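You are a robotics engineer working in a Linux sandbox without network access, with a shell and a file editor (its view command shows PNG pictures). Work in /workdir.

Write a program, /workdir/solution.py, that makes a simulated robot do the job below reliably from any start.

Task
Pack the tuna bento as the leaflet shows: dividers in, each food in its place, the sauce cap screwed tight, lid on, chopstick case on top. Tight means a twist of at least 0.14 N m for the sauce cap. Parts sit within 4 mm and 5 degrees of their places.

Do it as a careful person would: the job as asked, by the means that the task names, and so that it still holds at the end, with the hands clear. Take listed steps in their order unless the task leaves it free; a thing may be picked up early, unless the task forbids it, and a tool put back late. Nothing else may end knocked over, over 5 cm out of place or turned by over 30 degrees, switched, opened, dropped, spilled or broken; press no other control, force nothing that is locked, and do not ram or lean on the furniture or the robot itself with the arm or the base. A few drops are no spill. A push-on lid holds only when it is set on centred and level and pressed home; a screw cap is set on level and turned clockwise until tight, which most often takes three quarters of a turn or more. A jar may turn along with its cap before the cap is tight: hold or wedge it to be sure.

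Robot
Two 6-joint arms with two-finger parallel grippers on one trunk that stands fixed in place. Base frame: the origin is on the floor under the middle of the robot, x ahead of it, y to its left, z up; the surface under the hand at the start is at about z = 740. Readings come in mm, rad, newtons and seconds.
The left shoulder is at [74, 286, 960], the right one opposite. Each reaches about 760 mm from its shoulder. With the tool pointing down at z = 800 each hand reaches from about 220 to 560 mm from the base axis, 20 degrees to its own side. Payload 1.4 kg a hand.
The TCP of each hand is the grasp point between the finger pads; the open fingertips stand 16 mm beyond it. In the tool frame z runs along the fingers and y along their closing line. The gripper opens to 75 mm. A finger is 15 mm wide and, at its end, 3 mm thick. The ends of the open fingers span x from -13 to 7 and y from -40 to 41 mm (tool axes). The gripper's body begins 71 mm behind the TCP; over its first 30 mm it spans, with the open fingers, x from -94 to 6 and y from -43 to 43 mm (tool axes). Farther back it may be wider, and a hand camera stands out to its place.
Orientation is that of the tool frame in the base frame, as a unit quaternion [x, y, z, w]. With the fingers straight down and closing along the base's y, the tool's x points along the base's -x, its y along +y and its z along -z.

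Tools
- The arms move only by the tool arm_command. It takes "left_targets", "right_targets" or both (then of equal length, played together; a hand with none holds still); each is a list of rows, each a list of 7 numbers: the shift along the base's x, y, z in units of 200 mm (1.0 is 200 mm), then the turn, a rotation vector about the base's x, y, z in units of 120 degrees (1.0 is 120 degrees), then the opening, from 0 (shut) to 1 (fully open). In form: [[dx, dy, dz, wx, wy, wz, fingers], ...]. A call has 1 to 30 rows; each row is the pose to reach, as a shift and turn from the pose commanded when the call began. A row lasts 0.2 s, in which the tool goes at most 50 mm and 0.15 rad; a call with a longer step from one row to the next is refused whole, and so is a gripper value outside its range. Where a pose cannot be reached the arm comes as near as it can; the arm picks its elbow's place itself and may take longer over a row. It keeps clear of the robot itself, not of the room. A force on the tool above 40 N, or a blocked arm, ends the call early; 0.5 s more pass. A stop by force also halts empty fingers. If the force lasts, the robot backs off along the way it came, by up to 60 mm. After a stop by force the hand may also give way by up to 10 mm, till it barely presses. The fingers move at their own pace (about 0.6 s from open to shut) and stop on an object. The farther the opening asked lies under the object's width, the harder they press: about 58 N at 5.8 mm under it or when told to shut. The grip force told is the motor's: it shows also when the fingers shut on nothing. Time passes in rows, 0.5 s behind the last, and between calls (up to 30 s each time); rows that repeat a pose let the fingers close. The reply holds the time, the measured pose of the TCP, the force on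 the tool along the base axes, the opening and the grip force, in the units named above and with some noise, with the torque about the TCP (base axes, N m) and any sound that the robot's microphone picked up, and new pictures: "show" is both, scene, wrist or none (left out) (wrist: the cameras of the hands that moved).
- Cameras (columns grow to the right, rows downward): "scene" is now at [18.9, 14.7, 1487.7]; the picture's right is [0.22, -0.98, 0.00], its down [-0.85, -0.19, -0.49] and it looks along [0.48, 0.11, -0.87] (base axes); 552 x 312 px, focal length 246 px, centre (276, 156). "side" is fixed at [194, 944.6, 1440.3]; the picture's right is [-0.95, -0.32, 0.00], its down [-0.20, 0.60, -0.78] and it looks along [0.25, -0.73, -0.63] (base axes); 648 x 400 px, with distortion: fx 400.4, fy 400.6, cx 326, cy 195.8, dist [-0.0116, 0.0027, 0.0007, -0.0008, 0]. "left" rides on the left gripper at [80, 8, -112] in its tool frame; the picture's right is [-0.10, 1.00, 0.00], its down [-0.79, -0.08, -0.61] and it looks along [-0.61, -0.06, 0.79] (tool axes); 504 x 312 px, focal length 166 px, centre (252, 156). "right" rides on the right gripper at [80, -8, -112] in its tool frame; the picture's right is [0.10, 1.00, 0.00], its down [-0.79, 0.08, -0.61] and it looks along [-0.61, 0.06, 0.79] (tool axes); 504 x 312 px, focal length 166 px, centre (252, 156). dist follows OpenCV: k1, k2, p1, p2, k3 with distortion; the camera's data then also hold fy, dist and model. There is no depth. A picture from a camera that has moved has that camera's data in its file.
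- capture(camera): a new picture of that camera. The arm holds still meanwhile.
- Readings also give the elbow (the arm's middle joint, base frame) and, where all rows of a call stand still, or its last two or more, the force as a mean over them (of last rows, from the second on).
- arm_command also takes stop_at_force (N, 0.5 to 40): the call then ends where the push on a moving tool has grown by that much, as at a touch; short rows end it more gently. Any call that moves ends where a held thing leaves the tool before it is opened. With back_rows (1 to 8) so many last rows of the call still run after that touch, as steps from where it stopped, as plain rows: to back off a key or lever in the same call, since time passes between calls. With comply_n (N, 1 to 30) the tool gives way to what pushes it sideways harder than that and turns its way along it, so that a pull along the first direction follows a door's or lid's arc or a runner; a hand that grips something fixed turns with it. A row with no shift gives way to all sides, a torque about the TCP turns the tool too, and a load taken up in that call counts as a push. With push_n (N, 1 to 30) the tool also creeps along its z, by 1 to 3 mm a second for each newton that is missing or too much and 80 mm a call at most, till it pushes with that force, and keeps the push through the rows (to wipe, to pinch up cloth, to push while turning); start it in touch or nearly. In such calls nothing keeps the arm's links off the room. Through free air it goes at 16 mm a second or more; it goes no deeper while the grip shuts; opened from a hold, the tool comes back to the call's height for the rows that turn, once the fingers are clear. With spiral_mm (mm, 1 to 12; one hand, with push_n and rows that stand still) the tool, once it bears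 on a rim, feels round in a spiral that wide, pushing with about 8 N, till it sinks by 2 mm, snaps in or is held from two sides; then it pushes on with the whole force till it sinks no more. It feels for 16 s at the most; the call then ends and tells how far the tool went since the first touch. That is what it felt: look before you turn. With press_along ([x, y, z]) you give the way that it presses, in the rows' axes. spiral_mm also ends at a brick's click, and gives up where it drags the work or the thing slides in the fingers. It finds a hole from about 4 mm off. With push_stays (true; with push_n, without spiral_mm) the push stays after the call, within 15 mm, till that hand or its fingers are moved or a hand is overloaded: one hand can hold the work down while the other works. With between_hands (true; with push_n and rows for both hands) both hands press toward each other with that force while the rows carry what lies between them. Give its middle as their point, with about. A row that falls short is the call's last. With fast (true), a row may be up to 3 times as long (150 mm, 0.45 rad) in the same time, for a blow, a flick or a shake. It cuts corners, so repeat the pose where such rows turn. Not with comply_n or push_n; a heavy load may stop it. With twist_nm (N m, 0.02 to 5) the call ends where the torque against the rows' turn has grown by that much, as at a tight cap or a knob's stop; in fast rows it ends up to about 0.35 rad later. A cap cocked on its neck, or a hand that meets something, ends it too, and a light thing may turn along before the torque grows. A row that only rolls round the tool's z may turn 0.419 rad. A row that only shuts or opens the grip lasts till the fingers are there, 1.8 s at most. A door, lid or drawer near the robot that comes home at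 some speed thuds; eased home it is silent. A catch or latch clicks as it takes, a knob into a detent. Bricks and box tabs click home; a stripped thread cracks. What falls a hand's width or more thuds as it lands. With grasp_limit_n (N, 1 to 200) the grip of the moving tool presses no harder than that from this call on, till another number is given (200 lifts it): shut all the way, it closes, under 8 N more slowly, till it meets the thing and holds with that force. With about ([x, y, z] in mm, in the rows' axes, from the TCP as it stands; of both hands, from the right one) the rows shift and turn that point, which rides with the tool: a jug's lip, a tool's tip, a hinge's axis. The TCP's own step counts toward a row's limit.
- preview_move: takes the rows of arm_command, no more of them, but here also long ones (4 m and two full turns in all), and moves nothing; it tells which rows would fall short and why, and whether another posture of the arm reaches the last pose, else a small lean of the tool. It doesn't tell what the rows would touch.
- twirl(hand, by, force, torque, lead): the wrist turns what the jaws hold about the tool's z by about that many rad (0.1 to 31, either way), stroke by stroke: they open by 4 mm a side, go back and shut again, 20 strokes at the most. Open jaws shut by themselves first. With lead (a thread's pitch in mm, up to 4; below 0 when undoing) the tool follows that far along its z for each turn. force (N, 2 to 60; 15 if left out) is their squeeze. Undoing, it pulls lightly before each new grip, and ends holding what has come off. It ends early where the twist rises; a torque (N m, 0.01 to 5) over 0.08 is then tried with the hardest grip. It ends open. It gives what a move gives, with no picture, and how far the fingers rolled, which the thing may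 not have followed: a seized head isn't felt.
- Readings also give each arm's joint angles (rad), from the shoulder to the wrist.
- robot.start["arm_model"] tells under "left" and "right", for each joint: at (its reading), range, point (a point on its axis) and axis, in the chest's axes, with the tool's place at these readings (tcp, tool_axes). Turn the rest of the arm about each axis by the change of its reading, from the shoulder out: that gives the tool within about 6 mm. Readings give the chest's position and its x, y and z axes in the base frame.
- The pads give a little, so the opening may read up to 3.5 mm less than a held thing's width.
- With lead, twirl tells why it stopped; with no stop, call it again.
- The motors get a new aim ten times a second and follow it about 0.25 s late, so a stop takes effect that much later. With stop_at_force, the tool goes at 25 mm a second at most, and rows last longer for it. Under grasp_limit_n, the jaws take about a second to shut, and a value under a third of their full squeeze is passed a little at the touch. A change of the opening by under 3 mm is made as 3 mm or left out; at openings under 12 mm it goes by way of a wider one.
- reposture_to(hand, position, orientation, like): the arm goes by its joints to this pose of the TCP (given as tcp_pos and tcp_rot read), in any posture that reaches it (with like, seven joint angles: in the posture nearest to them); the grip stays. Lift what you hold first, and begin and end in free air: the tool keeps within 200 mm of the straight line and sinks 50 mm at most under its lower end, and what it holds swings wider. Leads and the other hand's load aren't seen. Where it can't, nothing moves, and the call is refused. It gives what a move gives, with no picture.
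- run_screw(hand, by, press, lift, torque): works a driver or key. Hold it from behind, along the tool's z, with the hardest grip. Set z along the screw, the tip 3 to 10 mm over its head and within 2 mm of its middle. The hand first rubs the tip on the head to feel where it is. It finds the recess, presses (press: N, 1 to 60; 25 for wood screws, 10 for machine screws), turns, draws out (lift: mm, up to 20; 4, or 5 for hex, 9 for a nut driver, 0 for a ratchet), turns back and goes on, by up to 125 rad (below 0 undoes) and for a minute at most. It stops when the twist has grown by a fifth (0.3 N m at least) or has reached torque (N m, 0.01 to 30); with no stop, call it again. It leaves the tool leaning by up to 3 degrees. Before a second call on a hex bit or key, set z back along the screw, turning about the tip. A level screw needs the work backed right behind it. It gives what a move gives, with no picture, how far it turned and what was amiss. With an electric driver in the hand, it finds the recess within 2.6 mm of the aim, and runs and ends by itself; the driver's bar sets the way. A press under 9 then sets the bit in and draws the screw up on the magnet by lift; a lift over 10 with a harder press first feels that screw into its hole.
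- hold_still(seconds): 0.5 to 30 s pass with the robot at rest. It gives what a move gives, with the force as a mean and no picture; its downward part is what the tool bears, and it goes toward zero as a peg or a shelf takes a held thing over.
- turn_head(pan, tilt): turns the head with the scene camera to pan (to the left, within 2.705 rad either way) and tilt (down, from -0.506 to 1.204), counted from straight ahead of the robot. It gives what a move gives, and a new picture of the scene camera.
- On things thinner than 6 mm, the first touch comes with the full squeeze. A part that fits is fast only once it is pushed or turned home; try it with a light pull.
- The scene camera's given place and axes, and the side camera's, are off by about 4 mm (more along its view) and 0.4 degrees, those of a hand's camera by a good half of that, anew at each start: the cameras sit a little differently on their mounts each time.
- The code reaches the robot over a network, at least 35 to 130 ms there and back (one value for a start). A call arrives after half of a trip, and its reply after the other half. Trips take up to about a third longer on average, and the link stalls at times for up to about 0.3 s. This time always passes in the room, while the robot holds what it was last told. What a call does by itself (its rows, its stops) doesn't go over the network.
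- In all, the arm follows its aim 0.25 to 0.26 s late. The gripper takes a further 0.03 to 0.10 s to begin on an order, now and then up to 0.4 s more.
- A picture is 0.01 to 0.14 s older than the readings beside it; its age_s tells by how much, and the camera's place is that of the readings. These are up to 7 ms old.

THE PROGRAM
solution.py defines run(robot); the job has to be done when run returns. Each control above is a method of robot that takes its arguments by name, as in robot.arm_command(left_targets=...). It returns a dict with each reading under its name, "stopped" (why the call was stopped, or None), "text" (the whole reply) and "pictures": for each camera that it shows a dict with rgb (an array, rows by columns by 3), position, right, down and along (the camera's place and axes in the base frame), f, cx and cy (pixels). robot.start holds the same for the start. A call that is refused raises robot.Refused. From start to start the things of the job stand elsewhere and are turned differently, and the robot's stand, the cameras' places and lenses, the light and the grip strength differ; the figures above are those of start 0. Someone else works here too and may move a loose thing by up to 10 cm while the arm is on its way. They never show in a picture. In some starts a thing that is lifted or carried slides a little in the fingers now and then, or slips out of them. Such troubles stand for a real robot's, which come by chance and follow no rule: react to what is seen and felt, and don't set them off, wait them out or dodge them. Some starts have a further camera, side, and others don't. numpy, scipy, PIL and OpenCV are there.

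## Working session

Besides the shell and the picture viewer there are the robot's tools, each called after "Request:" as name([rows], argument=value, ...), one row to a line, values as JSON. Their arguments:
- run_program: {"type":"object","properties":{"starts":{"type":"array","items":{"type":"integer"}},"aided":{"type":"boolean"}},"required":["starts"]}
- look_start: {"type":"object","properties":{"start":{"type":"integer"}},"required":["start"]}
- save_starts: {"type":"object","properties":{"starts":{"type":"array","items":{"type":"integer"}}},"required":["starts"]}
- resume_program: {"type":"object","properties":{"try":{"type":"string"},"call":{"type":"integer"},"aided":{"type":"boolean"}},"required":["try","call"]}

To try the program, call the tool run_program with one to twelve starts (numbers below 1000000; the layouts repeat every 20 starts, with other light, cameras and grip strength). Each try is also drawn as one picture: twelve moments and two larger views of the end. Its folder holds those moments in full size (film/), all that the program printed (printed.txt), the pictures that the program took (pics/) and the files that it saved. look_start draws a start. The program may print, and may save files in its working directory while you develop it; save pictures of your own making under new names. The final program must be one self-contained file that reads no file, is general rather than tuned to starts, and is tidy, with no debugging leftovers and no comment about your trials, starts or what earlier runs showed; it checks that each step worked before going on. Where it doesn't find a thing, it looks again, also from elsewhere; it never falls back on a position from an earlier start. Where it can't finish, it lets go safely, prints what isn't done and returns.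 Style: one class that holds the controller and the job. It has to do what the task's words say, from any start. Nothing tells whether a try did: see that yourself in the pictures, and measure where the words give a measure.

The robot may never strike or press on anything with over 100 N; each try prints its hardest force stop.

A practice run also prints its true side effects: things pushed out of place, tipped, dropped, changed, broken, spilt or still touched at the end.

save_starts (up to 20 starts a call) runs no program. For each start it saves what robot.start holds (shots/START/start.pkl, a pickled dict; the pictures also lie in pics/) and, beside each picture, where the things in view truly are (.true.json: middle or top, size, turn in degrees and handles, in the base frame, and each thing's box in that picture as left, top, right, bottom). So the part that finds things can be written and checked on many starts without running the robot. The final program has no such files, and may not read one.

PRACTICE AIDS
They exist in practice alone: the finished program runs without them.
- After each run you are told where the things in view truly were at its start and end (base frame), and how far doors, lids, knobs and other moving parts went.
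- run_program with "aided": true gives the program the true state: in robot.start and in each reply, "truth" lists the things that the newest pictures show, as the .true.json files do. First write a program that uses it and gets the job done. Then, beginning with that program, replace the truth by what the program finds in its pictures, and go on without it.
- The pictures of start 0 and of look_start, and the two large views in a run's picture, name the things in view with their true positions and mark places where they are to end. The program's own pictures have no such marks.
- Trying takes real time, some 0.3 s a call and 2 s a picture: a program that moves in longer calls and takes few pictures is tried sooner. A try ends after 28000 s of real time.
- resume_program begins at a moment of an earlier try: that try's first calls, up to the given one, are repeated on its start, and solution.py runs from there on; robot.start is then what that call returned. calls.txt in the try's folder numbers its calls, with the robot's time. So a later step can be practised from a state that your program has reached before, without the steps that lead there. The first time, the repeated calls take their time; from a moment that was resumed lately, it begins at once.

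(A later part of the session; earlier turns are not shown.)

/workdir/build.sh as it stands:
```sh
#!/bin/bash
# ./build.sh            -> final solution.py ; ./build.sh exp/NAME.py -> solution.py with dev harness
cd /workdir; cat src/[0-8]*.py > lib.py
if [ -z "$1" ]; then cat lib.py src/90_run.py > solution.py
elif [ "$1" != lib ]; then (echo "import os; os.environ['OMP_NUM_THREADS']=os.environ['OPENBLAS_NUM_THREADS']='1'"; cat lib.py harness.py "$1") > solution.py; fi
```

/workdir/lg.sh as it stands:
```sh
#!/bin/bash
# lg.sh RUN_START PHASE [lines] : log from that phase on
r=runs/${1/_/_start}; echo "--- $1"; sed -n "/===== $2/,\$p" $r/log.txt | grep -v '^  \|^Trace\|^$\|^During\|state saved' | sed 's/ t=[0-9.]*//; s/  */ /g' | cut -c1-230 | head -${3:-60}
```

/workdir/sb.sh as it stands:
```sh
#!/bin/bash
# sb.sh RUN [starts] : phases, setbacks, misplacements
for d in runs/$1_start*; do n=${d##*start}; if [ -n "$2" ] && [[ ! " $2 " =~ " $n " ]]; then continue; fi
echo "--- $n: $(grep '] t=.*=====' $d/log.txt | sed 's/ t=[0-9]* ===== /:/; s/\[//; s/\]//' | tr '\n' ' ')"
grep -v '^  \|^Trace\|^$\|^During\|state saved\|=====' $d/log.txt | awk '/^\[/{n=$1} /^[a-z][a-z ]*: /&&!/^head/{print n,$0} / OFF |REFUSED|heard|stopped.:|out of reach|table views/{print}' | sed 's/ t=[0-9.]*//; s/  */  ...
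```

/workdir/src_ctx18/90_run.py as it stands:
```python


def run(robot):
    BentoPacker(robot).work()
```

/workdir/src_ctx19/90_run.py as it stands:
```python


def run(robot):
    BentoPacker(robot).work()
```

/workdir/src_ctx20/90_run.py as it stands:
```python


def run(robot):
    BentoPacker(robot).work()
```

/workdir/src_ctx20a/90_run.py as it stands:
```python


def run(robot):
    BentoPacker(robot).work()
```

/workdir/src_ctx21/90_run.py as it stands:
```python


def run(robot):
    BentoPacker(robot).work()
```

Request:
run_program(starts=[799,798,780,783,784,786,791,792,795,794,781,785])

```text
start 799: the program ran to its end; ended at 2161 s after 1359 calls; force stops 0; side effects: none; picture: runs/081_start799/film.png
truly, at the start (base frame, mm): bento box middle [530.0, 31.0, 777.0], turned -103.0 degrees; long divider middle [393.0, 20.0, 767.0], turned -90.0 degrees; bento lid middle [517.0, 400.0, 761.0], turned -47.0 degrees; short divider middle [355.0, 20.0, 767.0], turned -90.0 degrees; short divider middle [317.0, 20.0, 767.0], turned -90.0 degrees; rice ball middle [627.0, -202.0, 763.0], turned 118.0 degrees; omelette slice middle [534.0, -299.0, 761.0], turned -84.0 degrees; cucumber roll middle [327.0, -154.0, 762.0], turned -73.0 degrees; rice ball middle [512.0, -448.0, 755.0], turned -71.0 degrees; omelette slice middle [560.0, -365.0, 761.0], turned -90.0 degrees; cucumber roll middle [446.0, -152.0, 762.0], turned 128.0 degrees; seared tuna slice middle [480.0, -205.0, 758.0], turned -90.0 degrees; seared tuna slice middle [444.0, -260.0, 758.0], turned 95.0 degrees; seared tuna slice middle [450.0, -347.0, 758.0], turned 157.0 degrees; bean cup middle [400.0, -305.0, 763.0], turned -90.0 degrees; ginger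 cup middle [400.0, -370.0, 763.0], turned -90.0 degrees
truly, at the end (base frame, mm): bento box middle [493.0, 320.0, 777.0], turned -90.0 degrees; long divider middle [493.0, 321.0, 777.0], turned -90.0 degrees; bento lid middle [494.0, 320.0, 810.0], turned 90.0 degrees; short divider middle [493.0, 362.0, 777.0], turned 0.0 degrees; short divider middle [493.0, 281.0, 777.0], turned 0.0 degrees; rice ball middle [536.0, 418.0, 774.0], turned 90.0 degrees; omelette slice middle [535.0, 258.0, 771.0], turned 90.0 degrees; cucumber roll middle [449.0, 418.0, 772.0], turned 2.0 degrees; rice ball middle [535.0, 382.0, 774.0], turned -90.0 degrees; omelette slice middle [534.0, 223.0, 771.0], turned -90.0 degrees; cucumber roll middle [449.0, 384.0, 772.0], turned 143.0 degrees; seared tuna slice middle [534.0, 344.0, 768.0], turned 90.0 degrees; seared tuna slice middle [536.0, 296.0, 768.0], turned 90.0 degrees; seared tuna slice middle [535.0, 322.0, 768.0], turned 90.0 degrees; bean cup middle [450.0, 341.0, 773.0], turned 75.0 degrees; ginger cup middle [450.0, 304.0, 773.0], turned -89.0 degrees
[1359] t=2161 done case  real 2378 cpu 129

start 798: the program ran to its end; ended at 1957 s after 1225 calls; force stops 0; side effects: none; picture: runs/081_start798/film.png
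truly, at the start (base frame, mm): bento box middle [520.0, 170.0, 777.0], turned -90.0 degrees; long divider middle [393.0, 170.0, 767.0], turned -90.0 degrees; bento lid middle [409.0, 579.0, 761.0], turned 156.0 degrees; short divider middle [355.0, 170.0, 767.0], turned -90.0 degrees; short divider middle [317.0, 170.0, 767.0], turned -90.0 degrees; rice ball middle [573.0, 2.0, 764.0], turned -81.0 degrees; omelette slice middle [546.0, -183.0, 761.0], turned -102.0 degrees; cucumber roll middle [272.0, -12.0, 756.0], turned 95.0 degrees; rice ball middle [655.0, -200.0, 754.0], turned -99.0 degrees; omelette slice middle [553.0, -252.0, 761.0], turned -62.0 degrees; cucumber roll middle [339.0, -28.0, 762.0], turned -96.0 degrees; seared tuna slice middle [306.0, -221.0, 758.0], turned -98.0 degrees; seared tuna slice middle [481.0, -244.0, 758.0], turned -53.0 degrees; seared tuna slice middle [480.0, -175.0, 758.0], turned -90.0 degrees; bean cup middle [389.0, -222.0, 763.0], turned -98.0 degrees; ginger cup middle [484.0, -82.0, 763.0], turned 134.0 degrees
truly, at the end (base frame, mm): bento box middle [512.0, 305.0, 777.0], turned -90.0 degrees; long divider middle [512.0, 304.0, 777.0], turned -90.0 degrees; bento lid middle [513.0, 304.0, 810.0], turned -90.0 degrees; short divider middle [512.0, 345.0, 777.0], turned 0.0 degrees; short divider middle [512.0, 264.0, 777.0], turned 0.0 degrees; rice ball middle [556.0, 402.0, 774.0], turned 90.0 degrees; omelette slice middle [556.0, 241.0, 771.0], turned -90.0 degrees; cucumber roll middle [469.0, 402.0, 772.0], turned 75.0 degrees; rice ball middle [554.0, 367.0, 774.0], turned 91.0 degrees; omelette slice middle [555.0, 206.0, 771.0], turned 90.0 degrees; cucumber roll middle [469.0, 367.0, 772.0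], turned -81.0 degrees; seared tuna slice middle [554.0, 329.0, 768.0], turned 90.0 degrees; seared tuna slice middle [555.0, 304.0, 768.0], turned -90.0 degrees; seared tuna slice middle [555.0, 280.0, 768.0], turned 90.0 degrees; bean cup middle [469.0, 324.0, 773.0], turned -22.0 degrees; ginger cup middle [468.0, 288.0, 773.0], turned 75.0 degrees
[1225] t=1957 done case  real 2228 cpu 121

start 780: the program ran to its end; ended at 2230 s after 1428 calls; force stops 0; side effects: none; picture: runs/081_start780/film.png
truly, at the start (base frame, mm): bento box middle [547.0, 22.0, 775.0], turned -180.0 degrees; long divider middle [393.0, 70.0, 767.0], turned -90.0 degrees; bento lid middle [427.0, 489.0, 761.0], turned -2.0 degrees; short divider middle [355.0, 70.0, 767.0], turned -90.0 degrees; short divider middle [317.0, 70.0, 767.0], turned -90.0 degrees; rice ball middle [645.0, -111.0, 754.0], turned 19.0 degrees; omelette slice middle [560.0, -255.0, 761.0], turned -90.0 degrees; cucumber roll middle [280.0, -327.0, 758.0], turned -169.0 degrees; rice ball middle [650.0, -187.0, 755.0], turned 32.0 degrees; omelette slice middle [502.0, -339.0, 761.0], turned 98.0 degrees; cucumber roll middle [364.0, -145.0, 762.0], turned 75.0 degrees; seared tuna slice middle [410.0, -252.0, 758.0], turned -47.0 degrees; seared tuna slice middle [480.0, -215.0, 758.0], turned -90.0 degrees; seared tuna slice middle [560.0, -315.0, 758.0], turned -20.0 degrees; bean cup middle [575.0, -388.0, 757.0], turned -12.0 degrees; ginger cup middle [327.0, -72.0, 763.0], turned -1.0 degrees
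truly, at the end (base frame, mm): bento box middle [505.0, 249.0, 777.0], turned -90.0 degrees; long divider middle [505.0, 249.0, 777.0], turned -90.0 degrees; bento lid middle [506.0, 248.0, 810.0], turned 90.0 degrees; short divider middle [506.0, 289.0, 777.0], turned 0.0 degrees; short divider middle [506.0, 209.0, 777.0], turned 0.0 degrees; rice ball middle [547.0, 346.0, 774.0], turned -90.0 degrees; omelette slice middle [548.0, 186.0, 771.0], turned -90.0 degrees; cucumber roll middle [462.0, 311.0, 772.0], turned -165.0 degrees; rice ball middle [549.0, 310.0, 774.0], turned -90.0 degrees; omelette slice middle [549.0, 152.0, 771.0], turned -90.0 degrees; cucumber roll middle [461.0, 348.0, 772.0], turned 150.0 degrees; seared tuna slice middle [547.0, 273.0, 768.0], turned -90.0 degrees; seared tuna slice middle [547.0, 224.0, 768.0], turned 90.0 degrees; seared tuna slice middle [548.0, 249.0, 768.0], turned -90.0 degrees; bean cup middle [461.0, 267.0, 773.0], turned 48.0 degrees; ginger cup middle [462.0, 230.0, 773.0], turned 13.0 degrees
[1428] t=2230 done case  real 2494 cpu 162

start 783: the program ran to its end; ended at 2520 s after 1532 calls; force stops 0; side effects: none; picture: runs/081_start783/film.png
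truly, at the start (base frame, mm): bento box middle [562.0, 216.0, 777.0], turned -90.0 degrees; long divider middle [435.0, 217.0, 767.0], turned -90.0 degrees; bento lid middle [524.0, 598.0, 761.0], turned 168.0 degrees; short divider middle [397.0, 218.0, 767.0], turned -90.0 degrees; short divider middle [359.0, 218.0, 767.0], turned -90.0 degrees; rice ball middle [689.0, -12.0, 755.0], turned -10.0 degrees; omelette slice middle [615.0, -102.0, 761.0], turned -64.0 degrees; cucumber roll middle [338.0, -105.0, 762.0], turned -167.0 degrees; rice ball middle [636.0, -213.0, 764.0], turned 129.0 degrees; omelette slice middle [560.0, -201.0, 761.0], turned 59.0 degrees; cucumber roll middle [447.0, -34.0, 762.0], turned 105.0 degrees; seared tuna slice middle [399.0, -112.0, 758.0], turned -176.0 degrees; seared tuna slice middle [519.0, -68.0, 758.0], turned -90.0 degrees; seared tuna slice middle [504.0, -127.0, 758.0], turned 145.0 degrees; bean cup middle [360.0, 77.0, 763.0], turned -26.0 degrees; ginger cup middle [390.0, -193.0, 763.0], turned 129.0 degrees
truly, at the end (base frame, mm): bento box middle [480.0, 494.0, 777.0], turned -61.0 degrees; long divider middle [481.0, 494.0, 777.0], turned -61.0 degrees; bento lid middle [481.0, 494.0, 810.0], turned -61.0 degrees; short divider middle [461.0, 530.0, 777.0], turned 29.0 degrees; short divider middle [500.0, 459.0, 777.0], turned 29.0 degrees; rice ball middle [470.0, 600.0, 774.0], turned -61.0 degrees; omelette slice middle [548.0, 459.0, 771.0], turned -61.0 degrees; cucumber roll middle [396.0, 558.0, 772.0], turned -106.0 degrees; rice ball middle [488.0, 570.0, 774.0], turned -61.0 degrees; omelette slice middle [565.0, 430.0, 771.0], turned -61.0 degrees; cucumber roll middle [412.0, 528.0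, 772.0], turned 149.0 degrees; seared tuna slice middle [504.0, 536.0, 768.0], turned -61.0 degrees; seared tuna slice middle [528.0, 493.0, 768.0], turned 119.0 degrees; seared tuna slice middle [518.0, 515.0, 768.0], turned -61.0 degrees; bean cup middle [435.0, 488.0, 773.0], turned -85.0 degrees; ginger cup middle [451.0, 456.0, 773.0], turned 135.0 degrees
[1532] t=2520 done case  real 2868 cpu 160

start 784: the program ran to its end; ended at 2575 s after 1620 calls; force stops 0; side effects: none; picture: runs/081_start784/film.png
truly, at the start (base frame, mm): bento box middle [470.0, 20.0, 777.0], turned -90.0 degrees; long divider middle [343.0, 20.0, 767.0], turned -90.0 degrees; bento lid middle [344.0, 408.0, 761.0], turned 9.0 degrees; short divider middle [305.0, 20.0, 767.0], turned -90.0 degrees; short divider middle [267.0, 20.0, 767.0], turned -90.0 degrees; rice ball middle [601.0, -179.0, 754.0], turned 128.0 degrees; omelette slice middle [410.0, -382.0, 761.0], turned -42.0 degrees; cucumber roll middle [224.0, -105.0, 757.0], turned -155.0 degrees; rice ball middle [589.0, -266.0, 760.0], turned 82.0 degrees; omelette slice middle [541.0, -374.0, 761.0], turned 114.0 degrees; cucumber roll middle [271.0, -264.0, 762.0], turned 25.0 degrees; seared tuna slice middle [292.0, -363.0, 758.0], turned 40.0 degrees; seared tuna slice middle [430.0, -265.0, 758.0], turned -90.0 degrees; seared tuna slice middle [514.0, -289.0, 758.0], turned 47.0 degrees; bean cup middle [258.0, -167.0, 763.0], turned 153.0 degrees; ginger cup middle [340.0, -152.0, 763.0], turned 27.0 degrees
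truly, at the end (base frame, mm): bento box middle [460.0, 274.0, 777.0], turned -90.0 degrees; long divider middle [460.0, 274.0, 777.0], turned -90.0 degrees; bento lid middle [460.0, 274.0, 810.0], turned -90.0 degrees; short divider middle [460.0, 315.0, 777.0], turned 0.0 degrees; short divider middle [460.0, 234.0, 777.0], turned 0.0 degrees; rice ball middle [500.0, 373.0, 774.0], turned 90.0 degrees; omelette slice middle [503.0, 211.0, 771.0], turned -90.0 degrees; cucumber roll middle [417.0, 372.0, 772.0], turned 128.0 degrees; rice ball middle [502.0, 337.0, 774.0], turned -90.0 degrees; omelette slice middle [501.0, 177.0, 771.0], turned -90.0 degrees; cucumber roll middle [418.0, 337.0, 772.0], turned -6.0 degrees; seared tuna slice middle [502.0, 297.0, 768.0], turned 90.0 degrees; seared tuna slice middle [501.0, 249.0, 768.0], turned 90.0 degrees; seared tuna slice middle [502.0, 274.0, 768.0], turned 90.0 degrees; bean cup middle [417.0, 293.0, 773.0], turned 168.0 degrees; ginger cup middle [417.0, 255.0, 773.0], turned 40.0 degrees
[1620] t=2575 done case  real 2823 cpu 165

start 786: the program ran to its end; ended at 2030 s after 1227 calls; force stops 0; side effects: none; picture: runs/081_start786/film.png
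truly, at the start (base frame, mm): bento box middle [565.0, 139.0, 777.0], turned -91.0 degrees; long divider middle [438.0, 140.0, 767.0], turned -91.0 degrees; bento lid middle [603.0, 519.0, 761.0], turned 32.0 degrees; short divider middle [400.0, 140.0, 767.0], turned -91.0 degrees; short divider middle [362.0, 141.0, 767.0], turned -91.0 degrees; rice ball middle [677.0, -285.0, 760.0], turned -68.0 degrees; omelette slice middle [497.0, -279.0, 761.0], turned -54.0 degrees; cucumber roll middle [488.0, -115.0, 762.0], turned -118.0 degrees; rice ball middle [694.0, 53.0, 754.0], turned 68.0 degrees; omelette slice middle [603.0, -273.0, 761.0], turned 148.0 degrees; cucumber roll middle [309.0, -259.0, 755.0], turned 85.0 degrees; seared tuna slice middle [501.0, -53.0, 758.0], turned -125.0 degrees; seared tuna slice middle [614.0, -195.0, 758.0], turned 66.0 degrees; seared tuna slice middle [546.0, -171.0, 758.0], turned -4.0 degrees; bean cup middle [358.0, -192.0, 763.0], turned -67.0 degrees; ginger cup middle [400.0, -262.0, 763.0], turned -169.0 degrees
truly, at the end (base frame, mm): bento box middle [466.0, 424.0, 777.0], turned -76.0 degrees; long divider middle [466.0, 424.0, 777.0], turned -76.0 degrees; bento lid middle [465.0, 425.0, 810.0], turned 104.0 degrees; short divider middle [456.0, 463.0, 777.0], turned 14.0 degrees; short divider middle [476.0, 386.0, 777.0], turned 14.0 degrees; rice ball middle [491.0, 495.0, 774.0], turned 104.0 degrees; omelette slice middle [523.0, 375.0, 771.0], turned 104.0 degrees; cucumber roll middle [410.0, 476.0, 772.0], turned -91.0 degrees; rice ball middle [482.0, 528.0, 774.0], turned 105.0 degrees; omelette slice middle [530.0, 341.0, 771.0], turned 105.0 degrees; cucumber roll middle [400.0, 509.0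, 772.0], turned 59.0 degrees; seared tuna slice middle [501.0, 458.0, 768.0], turned 104.0 degrees; seared tuna slice middle [507.0, 435.0, 768.0], turned 104.0 degrees; seared tuna slice middle [513.0, 410.0, 768.0], turned 104.0 degrees; bean cup middle [421.0, 430.0, 773.0], turned -55.0 degrees; ginger cup middle [430.0, 396.0, 773.0], turned -141.0 degrees
[1227] t=2030 done case  real 2251 cpu 144

start 791: the program ran to its end; ended at 2106 s after 1276 calls; force stops 0; side effects: none; picture: runs/081_start791/film.png
truly, at the start (base frame, mm): bento box middle [568.0, 113.0, 775.0], turned 92.0 degrees; long divider middle [393.0, 120.0, 767.0], turned -90.0 degrees; bento lid middle [480.0, 498.0, 761.0], turned -75.0 degrees; short divider middle [355.0, 120.0, 767.0], turned -90.0 degrees; short divider middle [317.0, 120.0, 767.0], turned -90.0 degrees; rice ball middle [560.0, -75.0, 764.0], turned -90.0 degrees; omelette slice middle [557.0, -168.0, 761.0], turned 162.0 degrees; cucumber roll middle [338.0, -261.0, 762.0], turned -6.0 degrees; rice ball middle [657.0, -124.0, 755.0], turned 20.0 degrees; omelette slice middle [560.0, -265.0, 761.0], turned -90.0 degrees; cucumber roll middle [345.0, -126.0, 762.0], turned 2.0 degrees; seared tuna slice middle [333.0, -64.0, 758.0], turned 95.0 degrees; seared tuna slice middle [480.0, -165.0, 758.0], turned -90.0 degrees; seared tuna slice middle [503.0, -233.0, 758.0], turned 159.0 degrees; bean cup middle [484.0, -95.0, 763.0], turned -132.0 degrees; ginger cup middle [424.0, -218.0, 763.0], turned 95.0 degrees
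truly, at the end (base frame, mm): bento box middle [484.0, 401.0, 777.0], turned 105.0 degrees; long divider middle [484.0, 402.0, 777.0], turned -75.0 degrees; bento lid middle [483.0, 402.0, 810.0], turned -75.0 degrees; short divider middle [474.0, 441.0, 777.0], turned 15.0 degrees; short divider middle [495.0, 363.0, 777.0], turned 15.0 degrees; rice ball middle [468.0, 297.0, 774.0], turned 105.0 degrees; omelette slice middle [427.0, 452.0, 771.0], turned 105.0 degrees; cucumber roll middle [542.0, 353.0, 772.0], turned 60.0 degrees; rice ball middle [459.0, 330.0, 774.0], turned 105.0 degrees; omelette slice middle [418.0, 484.0, 771.0], turned -75.0 degrees; cucumber roll middle [550.0, 318.0, 772.0], turned 59.0 degrees; seared tuna slice middle [448.0, 367.0, 768.0], turned -75.0 degrees; seared tuna slice middle [436.0, 414.0, 768.0], turned 105.0 degrees; seared tuna slice middle [441.0, 392.0, 768.0], turned -75.0 degrees; bean cup middle [529.0, 397.0, 773.0], turned -161.0 degrees; ginger cup middle [520.0, 431.0, 773.0], turned 174.0 degrees
[1276] t=2106 done case  real 2437 cpu 140

start 792: the program ran to its end; ended at 2032 s after 1224 calls; force stops 0; side effects: none; picture: runs/081_start792/film.png
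truly, at the start (base frame, mm): bento box middle [570.0, 120.0, 777.0], turned -90.0 degrees; long divider middle [443.0, 120.0, 767.0], turned -90.0 degrees; bento lid middle [555.0, 468.0, 761.0], turned 12.0 degrees; short divider middle [405.0, 120.0, 767.0], turned -90.0 degrees; short divider middle [367.0, 120.0, 767.0], turned -90.0 degrees; rice ball middle [685.0, -145.0, 760.0], turned -133.0 degrees; omelette slice middle [597.0, -209.0, 761.0], turned 122.0 degrees; cucumber roll middle [325.0, 71.0, 757.0], turned 162.0 degrees; rice ball middle [686.0, -312.0, 754.0], turned -4.0 degrees; omelette slice middle [653.0, -246.0, 761.0], turned -180.0 degrees; cucumber roll middle [450.0, -139.0, 762.0], turned -90.0 degrees; seared tuna slice middle [356.0, -44.0, 758.0], turned -120.0 degrees; seared tuna slice middle [500.0, -194.0, 758.0], turned 51.0 degrees; seared tuna slice middle [507.0, -300.0, 758.0], turned 5.0 degrees; bean cup middle [452.0, -302.0, 763.0], turned -126.0 degrees; ginger cup middle [520.0, -86.0, 763.0], turned -64.0 degrees
truly, at the end (base frame, mm): bento box middle [470.0, 403.0, 777.0], turned -75.0 degrees; long divider middle [470.0, 403.0, 777.0], turned -75.0 degrees; bento lid middle [471.0, 402.0, 810.0], turned -75.0 degrees; short divider middle [460.0, 442.0, 777.0], turned 15.0 degrees; short divider middle [481.0, 363.0, 777.0], turned 15.0 degrees; rice ball middle [486.0, 508.0, 774.0], turned -75.0 degrees; omelette slice middle [528.0, 353.0, 771.0], turned 105.0 degrees; cucumber roll middle [404.0, 489.0, 772.0], turned 134.0 degrees; rice ball middle [494.0, 474.0, 774.0], turned -75.0 degrees; omelette slice middle [534.0, 320.0, 771.0], turned 105.0 degrees; cucumber roll middle [411.0, 452.0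, 772.0], turned -105.0 degrees; seared tuna slice middle [504.0, 438.0, 768.0], turned -75.0 degrees; seared tuna slice middle [517.0, 391.0, 768.0], turned -75.0 degrees; seared tuna slice middle [512.0, 414.0, 768.0], turned -75.0 degrees; bean cup middle [424.0, 411.0, 773.0], turned -21.0 degrees; ginger cup middle [433.0, 375.0, 773.0], turned -34.0 degrees
[1224] t=2032 done case  real 2305 cpu 167

start 795: the program ran to its end; ended at 1171 s after 688 calls; force stops 0; side effects: bento rice0 is still touched; picture: runs/081_start795/film.png
truly, at the start (base frame, mm): bento box middle [570.0, 170.0, 777.0], turned -90.0 degrees; long divider middle [443.0, 170.0, 767.0], turned -90.0 degrees; bento lid middle [532.0, 579.0, 761.0], turned -32.0 degrees; short divider middle [405.0, 170.0, 767.0], turned -90.0 degrees; short divider middle [367.0, 170.0, 767.0], turned -90.0 degrees; rice ball middle [710.0, 12.0, 754.0], turned -135.0 degrees; omelette slice middle [593.0, -149.0, 761.0], turned -170.0 degrees; cucumber roll middle [649.0, -283.0, 757.0], turned -47.0 degrees; rice ball middle [648.0, -96.0, 764.0], turned -79.0 degrees; omelette slice middle [646.0, -177.0, 761.0], turned -81.0 degrees; cucumber roll middle [370.0, -213.0, 762.0], turned -108.0 degrees; seared tuna slice middle [452.0, -145.0, 758.0], turned 156.0 degrees; seared tuna slice middle [530.0, -115.0, 758.0], turned -90.0 degrees; seared tuna slice middle [555.0, -233.0, 758.0], turned -143.0 degrees; bean cup middle [368.0, -38.0, 763.0], turned -59.0 degrees; ginger cup middle [495.0, -288.0, 757.0], turned 17.0 degrees
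truly, at the end (base frame, mm): bento box middle [485.0, 449.0, 777.0], turned -60.0 degrees; long divider middle [485.0, 449.0, 777.0], turned -60.0 degrees; bento lid middle [455.0, 723.0, 751.0], turned 1.0 degrees; short divider middle [466.0, 484.0, 777.0], turned 30.0 degrees; short divider middle [506.0, 414.0, 777.0], turned 30.0 degrees; rice ball middle [426.0, -23.0, 869.0], turned -52.0 degrees; omelette slice middle [552.0, 416.0, 771.0], turned 121.0 degrees; cucumber roll middle [645.0, -342.0, 752.0], turned -51.0 degrees; rice ball middle [648.0, -96.0, 764.0], turned -79.0 degrees; omelette slice middle [569.0, 385.0, 771.0], turned 120.0 degrees; cucumber roll middle [370.0, -213.0, 762.0], turned -108.0 degrees; seared tuna slice middle [510.0, 491.0, 768.0], turned -60.0 degrees; seared tuna slice middle [534.0, 449.0, 768.0], turned -59.0 degrees; seared tuna slice middle [522.0, 469.0, 768.0], turned 120.0 degrees; bean cup middle [368.0, -38.0, 763.0], turned -59.0 degrees; ginger cup middle [495.0, -288.0, 757.0], turned 17.0 degrees
[688] t=1171 done omelette KeyError: 'too many setbacks' real 1320 cpu 125

start 794: the program ran to its end; ended at 2037 s after 1170 calls; force stops 0; side effects: none; picture: runs/081_start794/film.png
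truly, at the start (base frame, mm): bento box middle [500.0, 11.0, 775.0], turned 174.0 degrees; long divider middle [338.0, 29.0, 767.0], turned -91.0 degrees; bento lid middle [437.0, 419.0, 761.0], turned -103.0 degrees; short divider middle [300.0, 30.0, 767.0], turned -91.0 degrees; short divider middle [262.0, 30.0, 767.0], turned -91.0 degrees; rice ball middle [559.0, -200.0, 764.0], turned -158.0 degrees; omelette slice middle [520.0, -284.0, 761.0], turned 77.0 degrees; cucumber roll middle [344.0, -139.0, 762.0], turned 119.0 degrees; rice ball middle [573.0, -395.0, 761.0], turned -107.0 degrees; omelette slice middle [501.0, -357.0, 761.0], turned -91.0 degrees; cucumber roll middle [256.0, -367.0, 762.0], turned 25.0 degrees; seared tuna slice middle [397.0, -218.0, 758.0], turned 31.0 degrees; seared tuna slice middle [414.0, -318.0, 758.0], turned 40.0 degrees; seared tuna slice middle [425.0, -392.0, 758.0], turned 94.0 degrees; bean cup middle [342.0, -296.0, 763.0], turned -91.0 degrees; ginger cup middle [311.0, -424.0, 758.0], turned 99.0 degrees
truly, at the end (base frame, mm): bento box middle [458.0, 297.0, 777.0], turned -91.0 degrees; long divider middle [458.0, 298.0, 777.0], turned 89.0 degrees; bento lid middle [459.0, 297.0, 810.0], turned 89.0 degrees; short divider middle [458.0, 258.0, 777.0], turned -1.0 degrees; short divider middle [459.0, 338.0, 777.0], turned -1.0 degrees; rice ball middle [503.0, 395.0, 774.0], turned -91.0 degrees; omelette slice middle [501.0, 232.0, 771.0], turned -91.0 degrees; cucumber roll middle [417.0, 395.0, 772.0], turned -166.0 degrees; rice ball middle [502.0, 358.0, 774.0], turned 89.0 degrees; omelette slice middle [499.0, 198.0, 771.0], turned 89.0 degrees; cucumber roll middle [417.0, 361.0, 772.0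], turned 42.0 degrees; seared tuna slice middle [502.0, 321.0, 768.0], turned 89.0 degrees; seared tuna slice middle [499.0, 271.0, 768.0], turned 89.0 degrees; seared tuna slice middle [501.0, 295.0, 768.0], turned -90.0 degrees; bean cup middle [416.0, 316.0, 773.0], turned -120.0 degrees; ginger cup middle [415.0, 279.0, 773.0], turned 71.0 degrees
[1170] t=2037 done case  real 2267 cpu 114

start 781: the program ran to its end; ended at 1820 s after 1104 calls; force stops 0; side effects: none; picture: runs/081_start781/film.png
truly, at the start (base frame, mm): bento box middle [482.0, 255.0, 777.0], turned 80.0 degrees; long divider middle [343.0, 170.0, 767.0], turned -90.0 degrees; bento lid middle [364.0, 567.0, 761.0], turned -178.0 degrees; short divider middle [305.0, 170.0, 767.0], turned -90.0 degrees; short divider middle [267.0, 170.0, 767.0], turned -90.0 degrees; rice ball middle [608.0, -26.0, 754.0], turned 62.0 degrees; omelette slice middle [510.0, -155.0, 761.0], turned -90.0 degrees; cucumber roll middle [329.0, -116.0, 762.0], turned -41.0 degrees; rice ball middle [589.0, -168.0, 754.0], turned 172.0 degrees; omelette slice middle [396.0, -182.0, 761.0], turned -70.0 degrees; cucumber roll middle [460.0, -284.0, 757.0], turned 36.0 degrees; seared tuna slice middle [306.0, -287.0, 753.0], turned 54.0 degrees; seared tuna slice middle [430.0, -115.0, 758.0], turned -90.0 degrees; seared tuna slice middle [456.0, -175.0, 758.0], turned -3.0 degrees; bean cup middle [322.0, -199.0, 763.0], turned -81.0 degrees; ginger cup middle [280.0, -23.0, 763.0], turned -59.0 degrees
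truly, at the end (base frame, mm): bento box middle [460.0, 304.0, 777.0], turned 90.0 degrees; long divider middle [461.0, 305.0, 777.0], turned -90.0 degrees; bento lid middle [460.0, 305.0, 810.0], turned -90.0 degrees; short divider middle [461.0, 346.0, 777.0], turned 0.0 degrees; short divider middle [461.0, 265.0, 777.0], turned 0.0 degrees; rice ball middle [419.0, 207.0, 774.0], turned 90.0 degrees; omelette slice middle [418.0, 402.0, 771.0], turned -90.0 degrees; cucumber roll middle [503.0, 208.0, 772.0], turned -160.0 degrees; rice ball middle [418.0, 242.0, 774.0], turned 90.0 degrees; omelette slice middle [417.0, 369.0, 771.0], turned 91.0 degrees; cucumber roll middle [503.0, 244.0, 772.0], turned -157.0 degrees; seared tuna slice middle [419.0, 329.0, 768.0], turned 90.0 degrees; seared tuna slice middle [419.0, 281.0, 768.0], turned -91.0 degrees; seared tuna slice middle [419.0, 305.0, 768.0], turned 90.0 degrees; bean cup middle [502.0, 288.0, 773.0], turned -125.0 degrees; ginger cup middle [503.0, 324.0, 773.0], turned -86.0 degrees
[1104] t=1820 done case  real 2007 cpu 121

start 785: the program ran to its end; ended at 2520 s after 1555 calls; force stops 0; side effects: none; picture: runs/081_start785/film.png
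truly, at the start (base frame, mm): bento box middle [636.0, 55.0, 775.0], turned -81.0 degrees; long divider middle [443.0, 70.0, 767.0], turned -90.0 degrees; bento lid middle [483.0, 439.0, 761.0], turned 9.0 degrees; short divider middle [405.0, 70.0, 767.0], turned -90.0 degrees; short divider middle [367.0, 70.0, 767.0], turned -90.0 degrees; rice ball middle [610.0, -161.0, 764.0], turned 117.0 degrees; omelette slice middle [637.0, -243.0, 761.0], turned -17.0 degrees; cucumber roll middle [367.0, -297.0, 762.0], turned 114.0 degrees; rice ball middle [687.0, -306.0, 760.0], turned 68.0 degrees; omelette slice middle [610.0, -315.0, 761.0], turned -90.0 degrees; cucumber roll middle [645.0, -381.0, 758.0], turned 115.0 degrees; seared tuna slice middle [373.0, -55.0, 758.0], turned -73.0 degrees; seared tuna slice middle [530.0, -215.0, 758.0], turned -90.0 degrees; seared tuna slice middle [531.0, -306.0, 758.0], turned -148.0 degrees; bean cup middle [487.0, -108.0, 763.0], turned -155.0 degrees; ginger cup middle [437.0, -385.0, 758.0], turned 140.0 degrees
truly, at the end (base frame, mm): bento box middle [496.0, 357.0, 777.0], turned -90.0 degrees; long divider middle [496.0, 357.0, 777.0], turned -90.0 degrees; bento lid middle [495.0, 358.0, 810.0], turned 90.0 degrees; short divider middle [496.0, 398.0, 777.0], turned 0.0 degrees; short divider middle [496.0, 317.0, 777.0], turned 0.0 degrees; rice ball middle [539.0, 457.0, 774.0], turned 90.0 degrees; omelette slice middle [537.0, 294.0, 771.0], turned -90.0 degrees; cucumber roll middle [454.0, 454.0, 772.0], turned 74.0 degrees; rice ball middle [538.0, 421.0, 774.0], turned -90.0 degrees; omelette slice middle [537.0, 259.0, 771.0], turned 90.0 degrees; cucumber roll middle [452.0, 419.0, 772.0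], turned 20.0 degrees; seared tuna slice middle [538.0, 382.0, 768.0], turned 90.0 degrees; seared tuna slice middle [537.0, 334.0, 768.0], turned 90.0 degrees; seared tuna slice middle [539.0, 357.0, 768.0], turned -90.0 degrees; bean cup middle [454.0, 377.0, 773.0], turned -110.0 degrees; ginger cup middle [453.0, 339.0, 773.0], turned -70.0 degrees
[1555] t=2520 done case  real 2778 cpu 212
```

```bash
cd /workdir && ./build.sh && for d in runs/081_start*; do echo "--- ${d##*start} $(grep 'HOLD POT' $d/log.txt | sed -E 's/.*HOLD POT ([0-9.]*) ([0-9.]*) (.).*/\1@\2\3/' | tr -d T | tr '\n' ' ')"; grep -E "TWIST" $d/log.txt | sed 's/.*TWIST//' | python -c "
import sys
for l in sys.stdin:
    S=[x.split() for x in l.split('|')]; end=S.pop(); print('   ',' | '.join(' '.join(x) if k>=len(S)-2 else 'max'+str(max(map(int,x))) for k,x in enumerate(S)),*end)"; grep -E "heard|sealing|^cap:" $d/log.txt | cut -c1-140; done
```

```text
--- 780 35.1@16.3 35.4@16.0 35.1@17.0 35.4@17.6 36.0@16.2F 35.4@16.1 35.4@17.0 35.4@15.2 35.1@16.6 35.4@16.3 35.4@16.4 
    max12 | max12 | 9 11 11 8 7 9 9 8 11 9 | 12 18 16 26 11 12 10 11 12 12 False
    max11 | max14 | max14 | 11 11 10 11 11 12 11 15 16 17 | 18 18 21 28 28 29 30 34 True
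    30 31 30 33 True
--- 781 35.3@16.4 35.3@16.7 35.3@17.0 35.0@16.5 35.3@16.7 35.0@16.2 35.3@16.4 35.3@17.5 35.6@15.8 35.3@16.4 35.3@16.1 35.6@16.6 
    max9 | max14 | max10 | max9 | max13 | max14 | max13 | max13 | max9 | 12 9 3 8 2 5 4 6 11 13 | 22 27 21 26 22 27 44 True
    27 43 True
--- 783 35.1@15.8 35.5@15.8 35.3@16.2 35.4@15.6 35.5@15.8 35.3@15.8 36.2@15.7F 35.5@16.4 35.4@15.3 35.5@15.4 35.4@16.1 35.4@16.2 35.5@15.7 35.2@15.7 35.4@16.0 
    max8 | max13 | max11 | max13 | 13 11 13 11 8 12 7 13 4 4 | 13 11 9 11 10 3 8 6 7 9 False
    max10 | max11 | max10 | max11 | max11 | 9 6 10 11 16 20 21 20 26 28 | 25 26 31 41 True
    27 28 33 True
--- 784 35.3@18.4 35.3@17.1 35.3@18.8 35.8@19.6 36.4@17.6F 35.6@16.2 35.3@18.7 35.6@16.7 35.0@18.8 35.3@18.0 35.3@17.9 35.3@18.7 35.0@17.6 
    max11 | max13 | 10 11 7 9 8 9 8 7 10 10 | 8 11 8 8 7 6 7 6 9 5 False
    max15 | max13 | max13 | max14 | max12 | 10 10 9 9 10 12 10 13 12 17 | 13 19 20 21 23 29 30 30 45 True
    33 True
--- 785 35.3@17.7 35.3@15.7 35.3@16.9 35.3@16.8 35.3@17.2 35.3@16.4 35.3@16.3 35.3@17.2 35.3@16.5 35.3@16.8 
    max11 | max12 | max10 | max10 | max10 | max14 | max11 | 6 9 6 5 8 7 7 11 12 13 | 15 14 19 23 23 23 25 27 39 True
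    32 37 True
--- 786 35.2@16.8 35.2@16.6 35.2@16.9 35.2@16.2 35.2@17.1 36.0@16.5F 35.2@16.2 35.2@16.3 35.2@15.8 35.2@16.4 35.2@16.6 34.8@16.9 35.2@16.1 
    max14 | max14 | max9 | 7 12 9 9 8 10 9 8 12 11 | 10 10 8 7 5 6 8 11 6 9 False
    max16 | max13 | max12 | max13 | 13 12 12 11 14 15 18 22 24 27 | 28 28 25 28 32 37 True
    39 True
--- 791 35.3@16.8 35.0@16.1 35.8@16.0 36.7@15.7F 35.3@16.2 35.3@16.4 35.3@16.5 35.0@16.0 35.0@16.3 35.0@16.3 35.0@15.9 35.0@16.1 35.0@16.2 35.0@15.8 35.0@16.4 34.7@16.3 
    max8 | 8 8 8 8 7 9 8 8 6 5 | 18 12 7 8 11 13 9 12 11 11 False
    max11 | max10 | max11 | max10 | max10 | max13 | max13 | max12 | max9 | 7 8 8 8 8 6 9 11 14 14 | 18 19 26 25 28 30 30 31 36 True
    29 35 True
--- 792 35.3@17.3 35.7@16.4 35.3@16.1 35.3@16.5 35.7@16.6 36.0@16.4F 35.3@16.3 35.7@16.5 35.3@16.8 35.3@16.4 35.3@15.9 35.3@16.5 
    max8 | max14 | max9 | 12 11 3 7 5 8 8 8 8 9 | 5 6 7 6 6 4 8 8 10 9 False
    max12 | max10 | max11 | 14 9 6 9 10 14 18 22 25 27 | 29 24 27 26 28 37 True
    36 True
--- 794 35.6@17.1 35.2@15.8 35.2@17.9 35.2@18.1 35.2@16.2 35.6@15.9 35.2@17.3 35.2@18.9 35.2@16.6 35.2@17.7 35.2@17.1 35.2@18.4 
    max11 | max13 | max12 | max15 | max11 | max13 | max10 | max12 | max13 | 13 15 15 16 19 25 24 26 28 29 | 26 37 True
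    25 35 True
--- 795 
--- 798 35.3@18.7 35.3@17.9 37.0@17.9F 35.6@18.1 35.3@16.6 35.6@18.0 35.3@17.6 35.0@17.9 34.6@18.6 35.0@18.8 35.3@17.6 
    5 9 8 12 8 6 10 10 6 8 | 10 8 9 4 7 10 10 7 7 7 False
    max13 | max11 | max13 | max11 | max10 | 15 10 10 11 11 10 10 8 11 9 | 9 14 17 19 17 24 28 28 34 True
    27 29 37 True
--- 799 35.0@18.1 35.4@16.3 35.2@18.2 35.0@17.9 35.4@16.1 35.0@18.2 35.4@17.9 35.9@17.4F 35.2@16.1 35.0@19.1 35.0@18.1 35.0@18.4 
    max10 | max13 | max13 | max9 | max11 | 10 10 12 8 10 11 10 16 10 12 | 10 7 12 12 11 12 19 18 10 14 False
    max9 | 3 4 9 8 14 17 16 24 21 25 | 27 29 26 34 True
    38 True
```

```bash
cd /workdir && ./lg.sh 081_795 rice 70 | cut -c1-200; ./sb.sh 081 | grep -v -E "REFUSED|torque" | grep -v "^---" | sed -E 's/^\[[0-9]*\] //' | cut -c1-70 | sort | uniq -c | sort -rn | head -20
```

```text
--- 081_795
[646] ===== rice
[646] PICK rice ball left [706. 18.6 755. ] tilt 0 tool tilt 50 askew 9 open 51/31 cost 6.5/9.3 -> [431.9 -20.4 767.7] yaw 130 tilt 10
[679] GAUGE rice ball 35.4 31.0 []
[679] grasp miss [-1.8 0.2 -4. 1.6 1.2 -0.1] width 34.5 force 3.4
[682] arm_command {'left hand out of reach, approached as far as the arm can': 'row 16 (row 16: joint 4 at its end (1 is at the shoulder); short by 5.0 mm and 0.017 rad)'}
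[684] arm_command {'left hand out of reach, approached as far as the arm can': 'row 3 (row 3: joint 4 at its end (1 is at the shoulder); short by 4.0 mm and 0.017 rad)'}
[686] arm_command {'left hand out of reach, approached as far as the arm can': 'row 4 (row 4: joint 4 at its end (1 is at the shoulder); short by 3.0 mm and 0.017 rad)'}
placing the rice ball: the left hand finds no free way
[686] setback 1
placing the rice ball: no hand can take the rice ball
[688] setback 2
placing the rice ball: no hand can take the rice ball
[688] setback 3
placing the rice ball: no hand can take the rice ball
[688] setback 4
placing the rice ball: no hand can take the rice ball
[688] setback 5
placing the rice ball: no hand can take the rice ball
[688] setback 6
placing the rice ball: no hand can take the rice ball
[688] setback 7
placing the rice ball: no hand can take the rice ball
[688] setback 8
placing the rice ball: no hand can take the rice ball
[688] setback 9
placing the rice ball: no hand can take the rice ball
[688] setback 10
RuntimeError: no hand can take the rice ball
KeyError: 'too many setbacks'
     12 table views
      9 rice ball: no hand can take the rice ball
      9 arm_command {'stopped': 'stopped in row 1 (right hand): the held thing
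      4 arm_command {'left hand out of reach, approached as far as the arm can
      3 case: the case slipped out of the fingers
      3 arm_command {'stopped': 'stopped in row 7 (left hand): the held thing 
      2 case: the fingers did not close on the case as they should
      2 arm_command {'stopped': 'stopped in row 8 (left hand): the held thing 
      2 arm_command {'stopped': 'stopped in row 5 (left hand): the held thing 
      1 tuna: the tuna is not where it was
      1 tuna: the tuna does not get down to its place
      1 tuna: the fingers did not close on the tuna as they should
      1 stops so far: 1
      1 rice ball: the rice ball slipped out of the fingers
      1 rice ball: the rice ball is not where it was
      1 rice ball: the left hand finds no free way
      1 rice ball: the fingers do not get round the rice ball
      1 reposture_to {'stopped': 'stopped (left hand): the held thing left the
      1 omelette: the omelette slipped out of the fingers
      1 lid: the lid slipped out of the fingers
```

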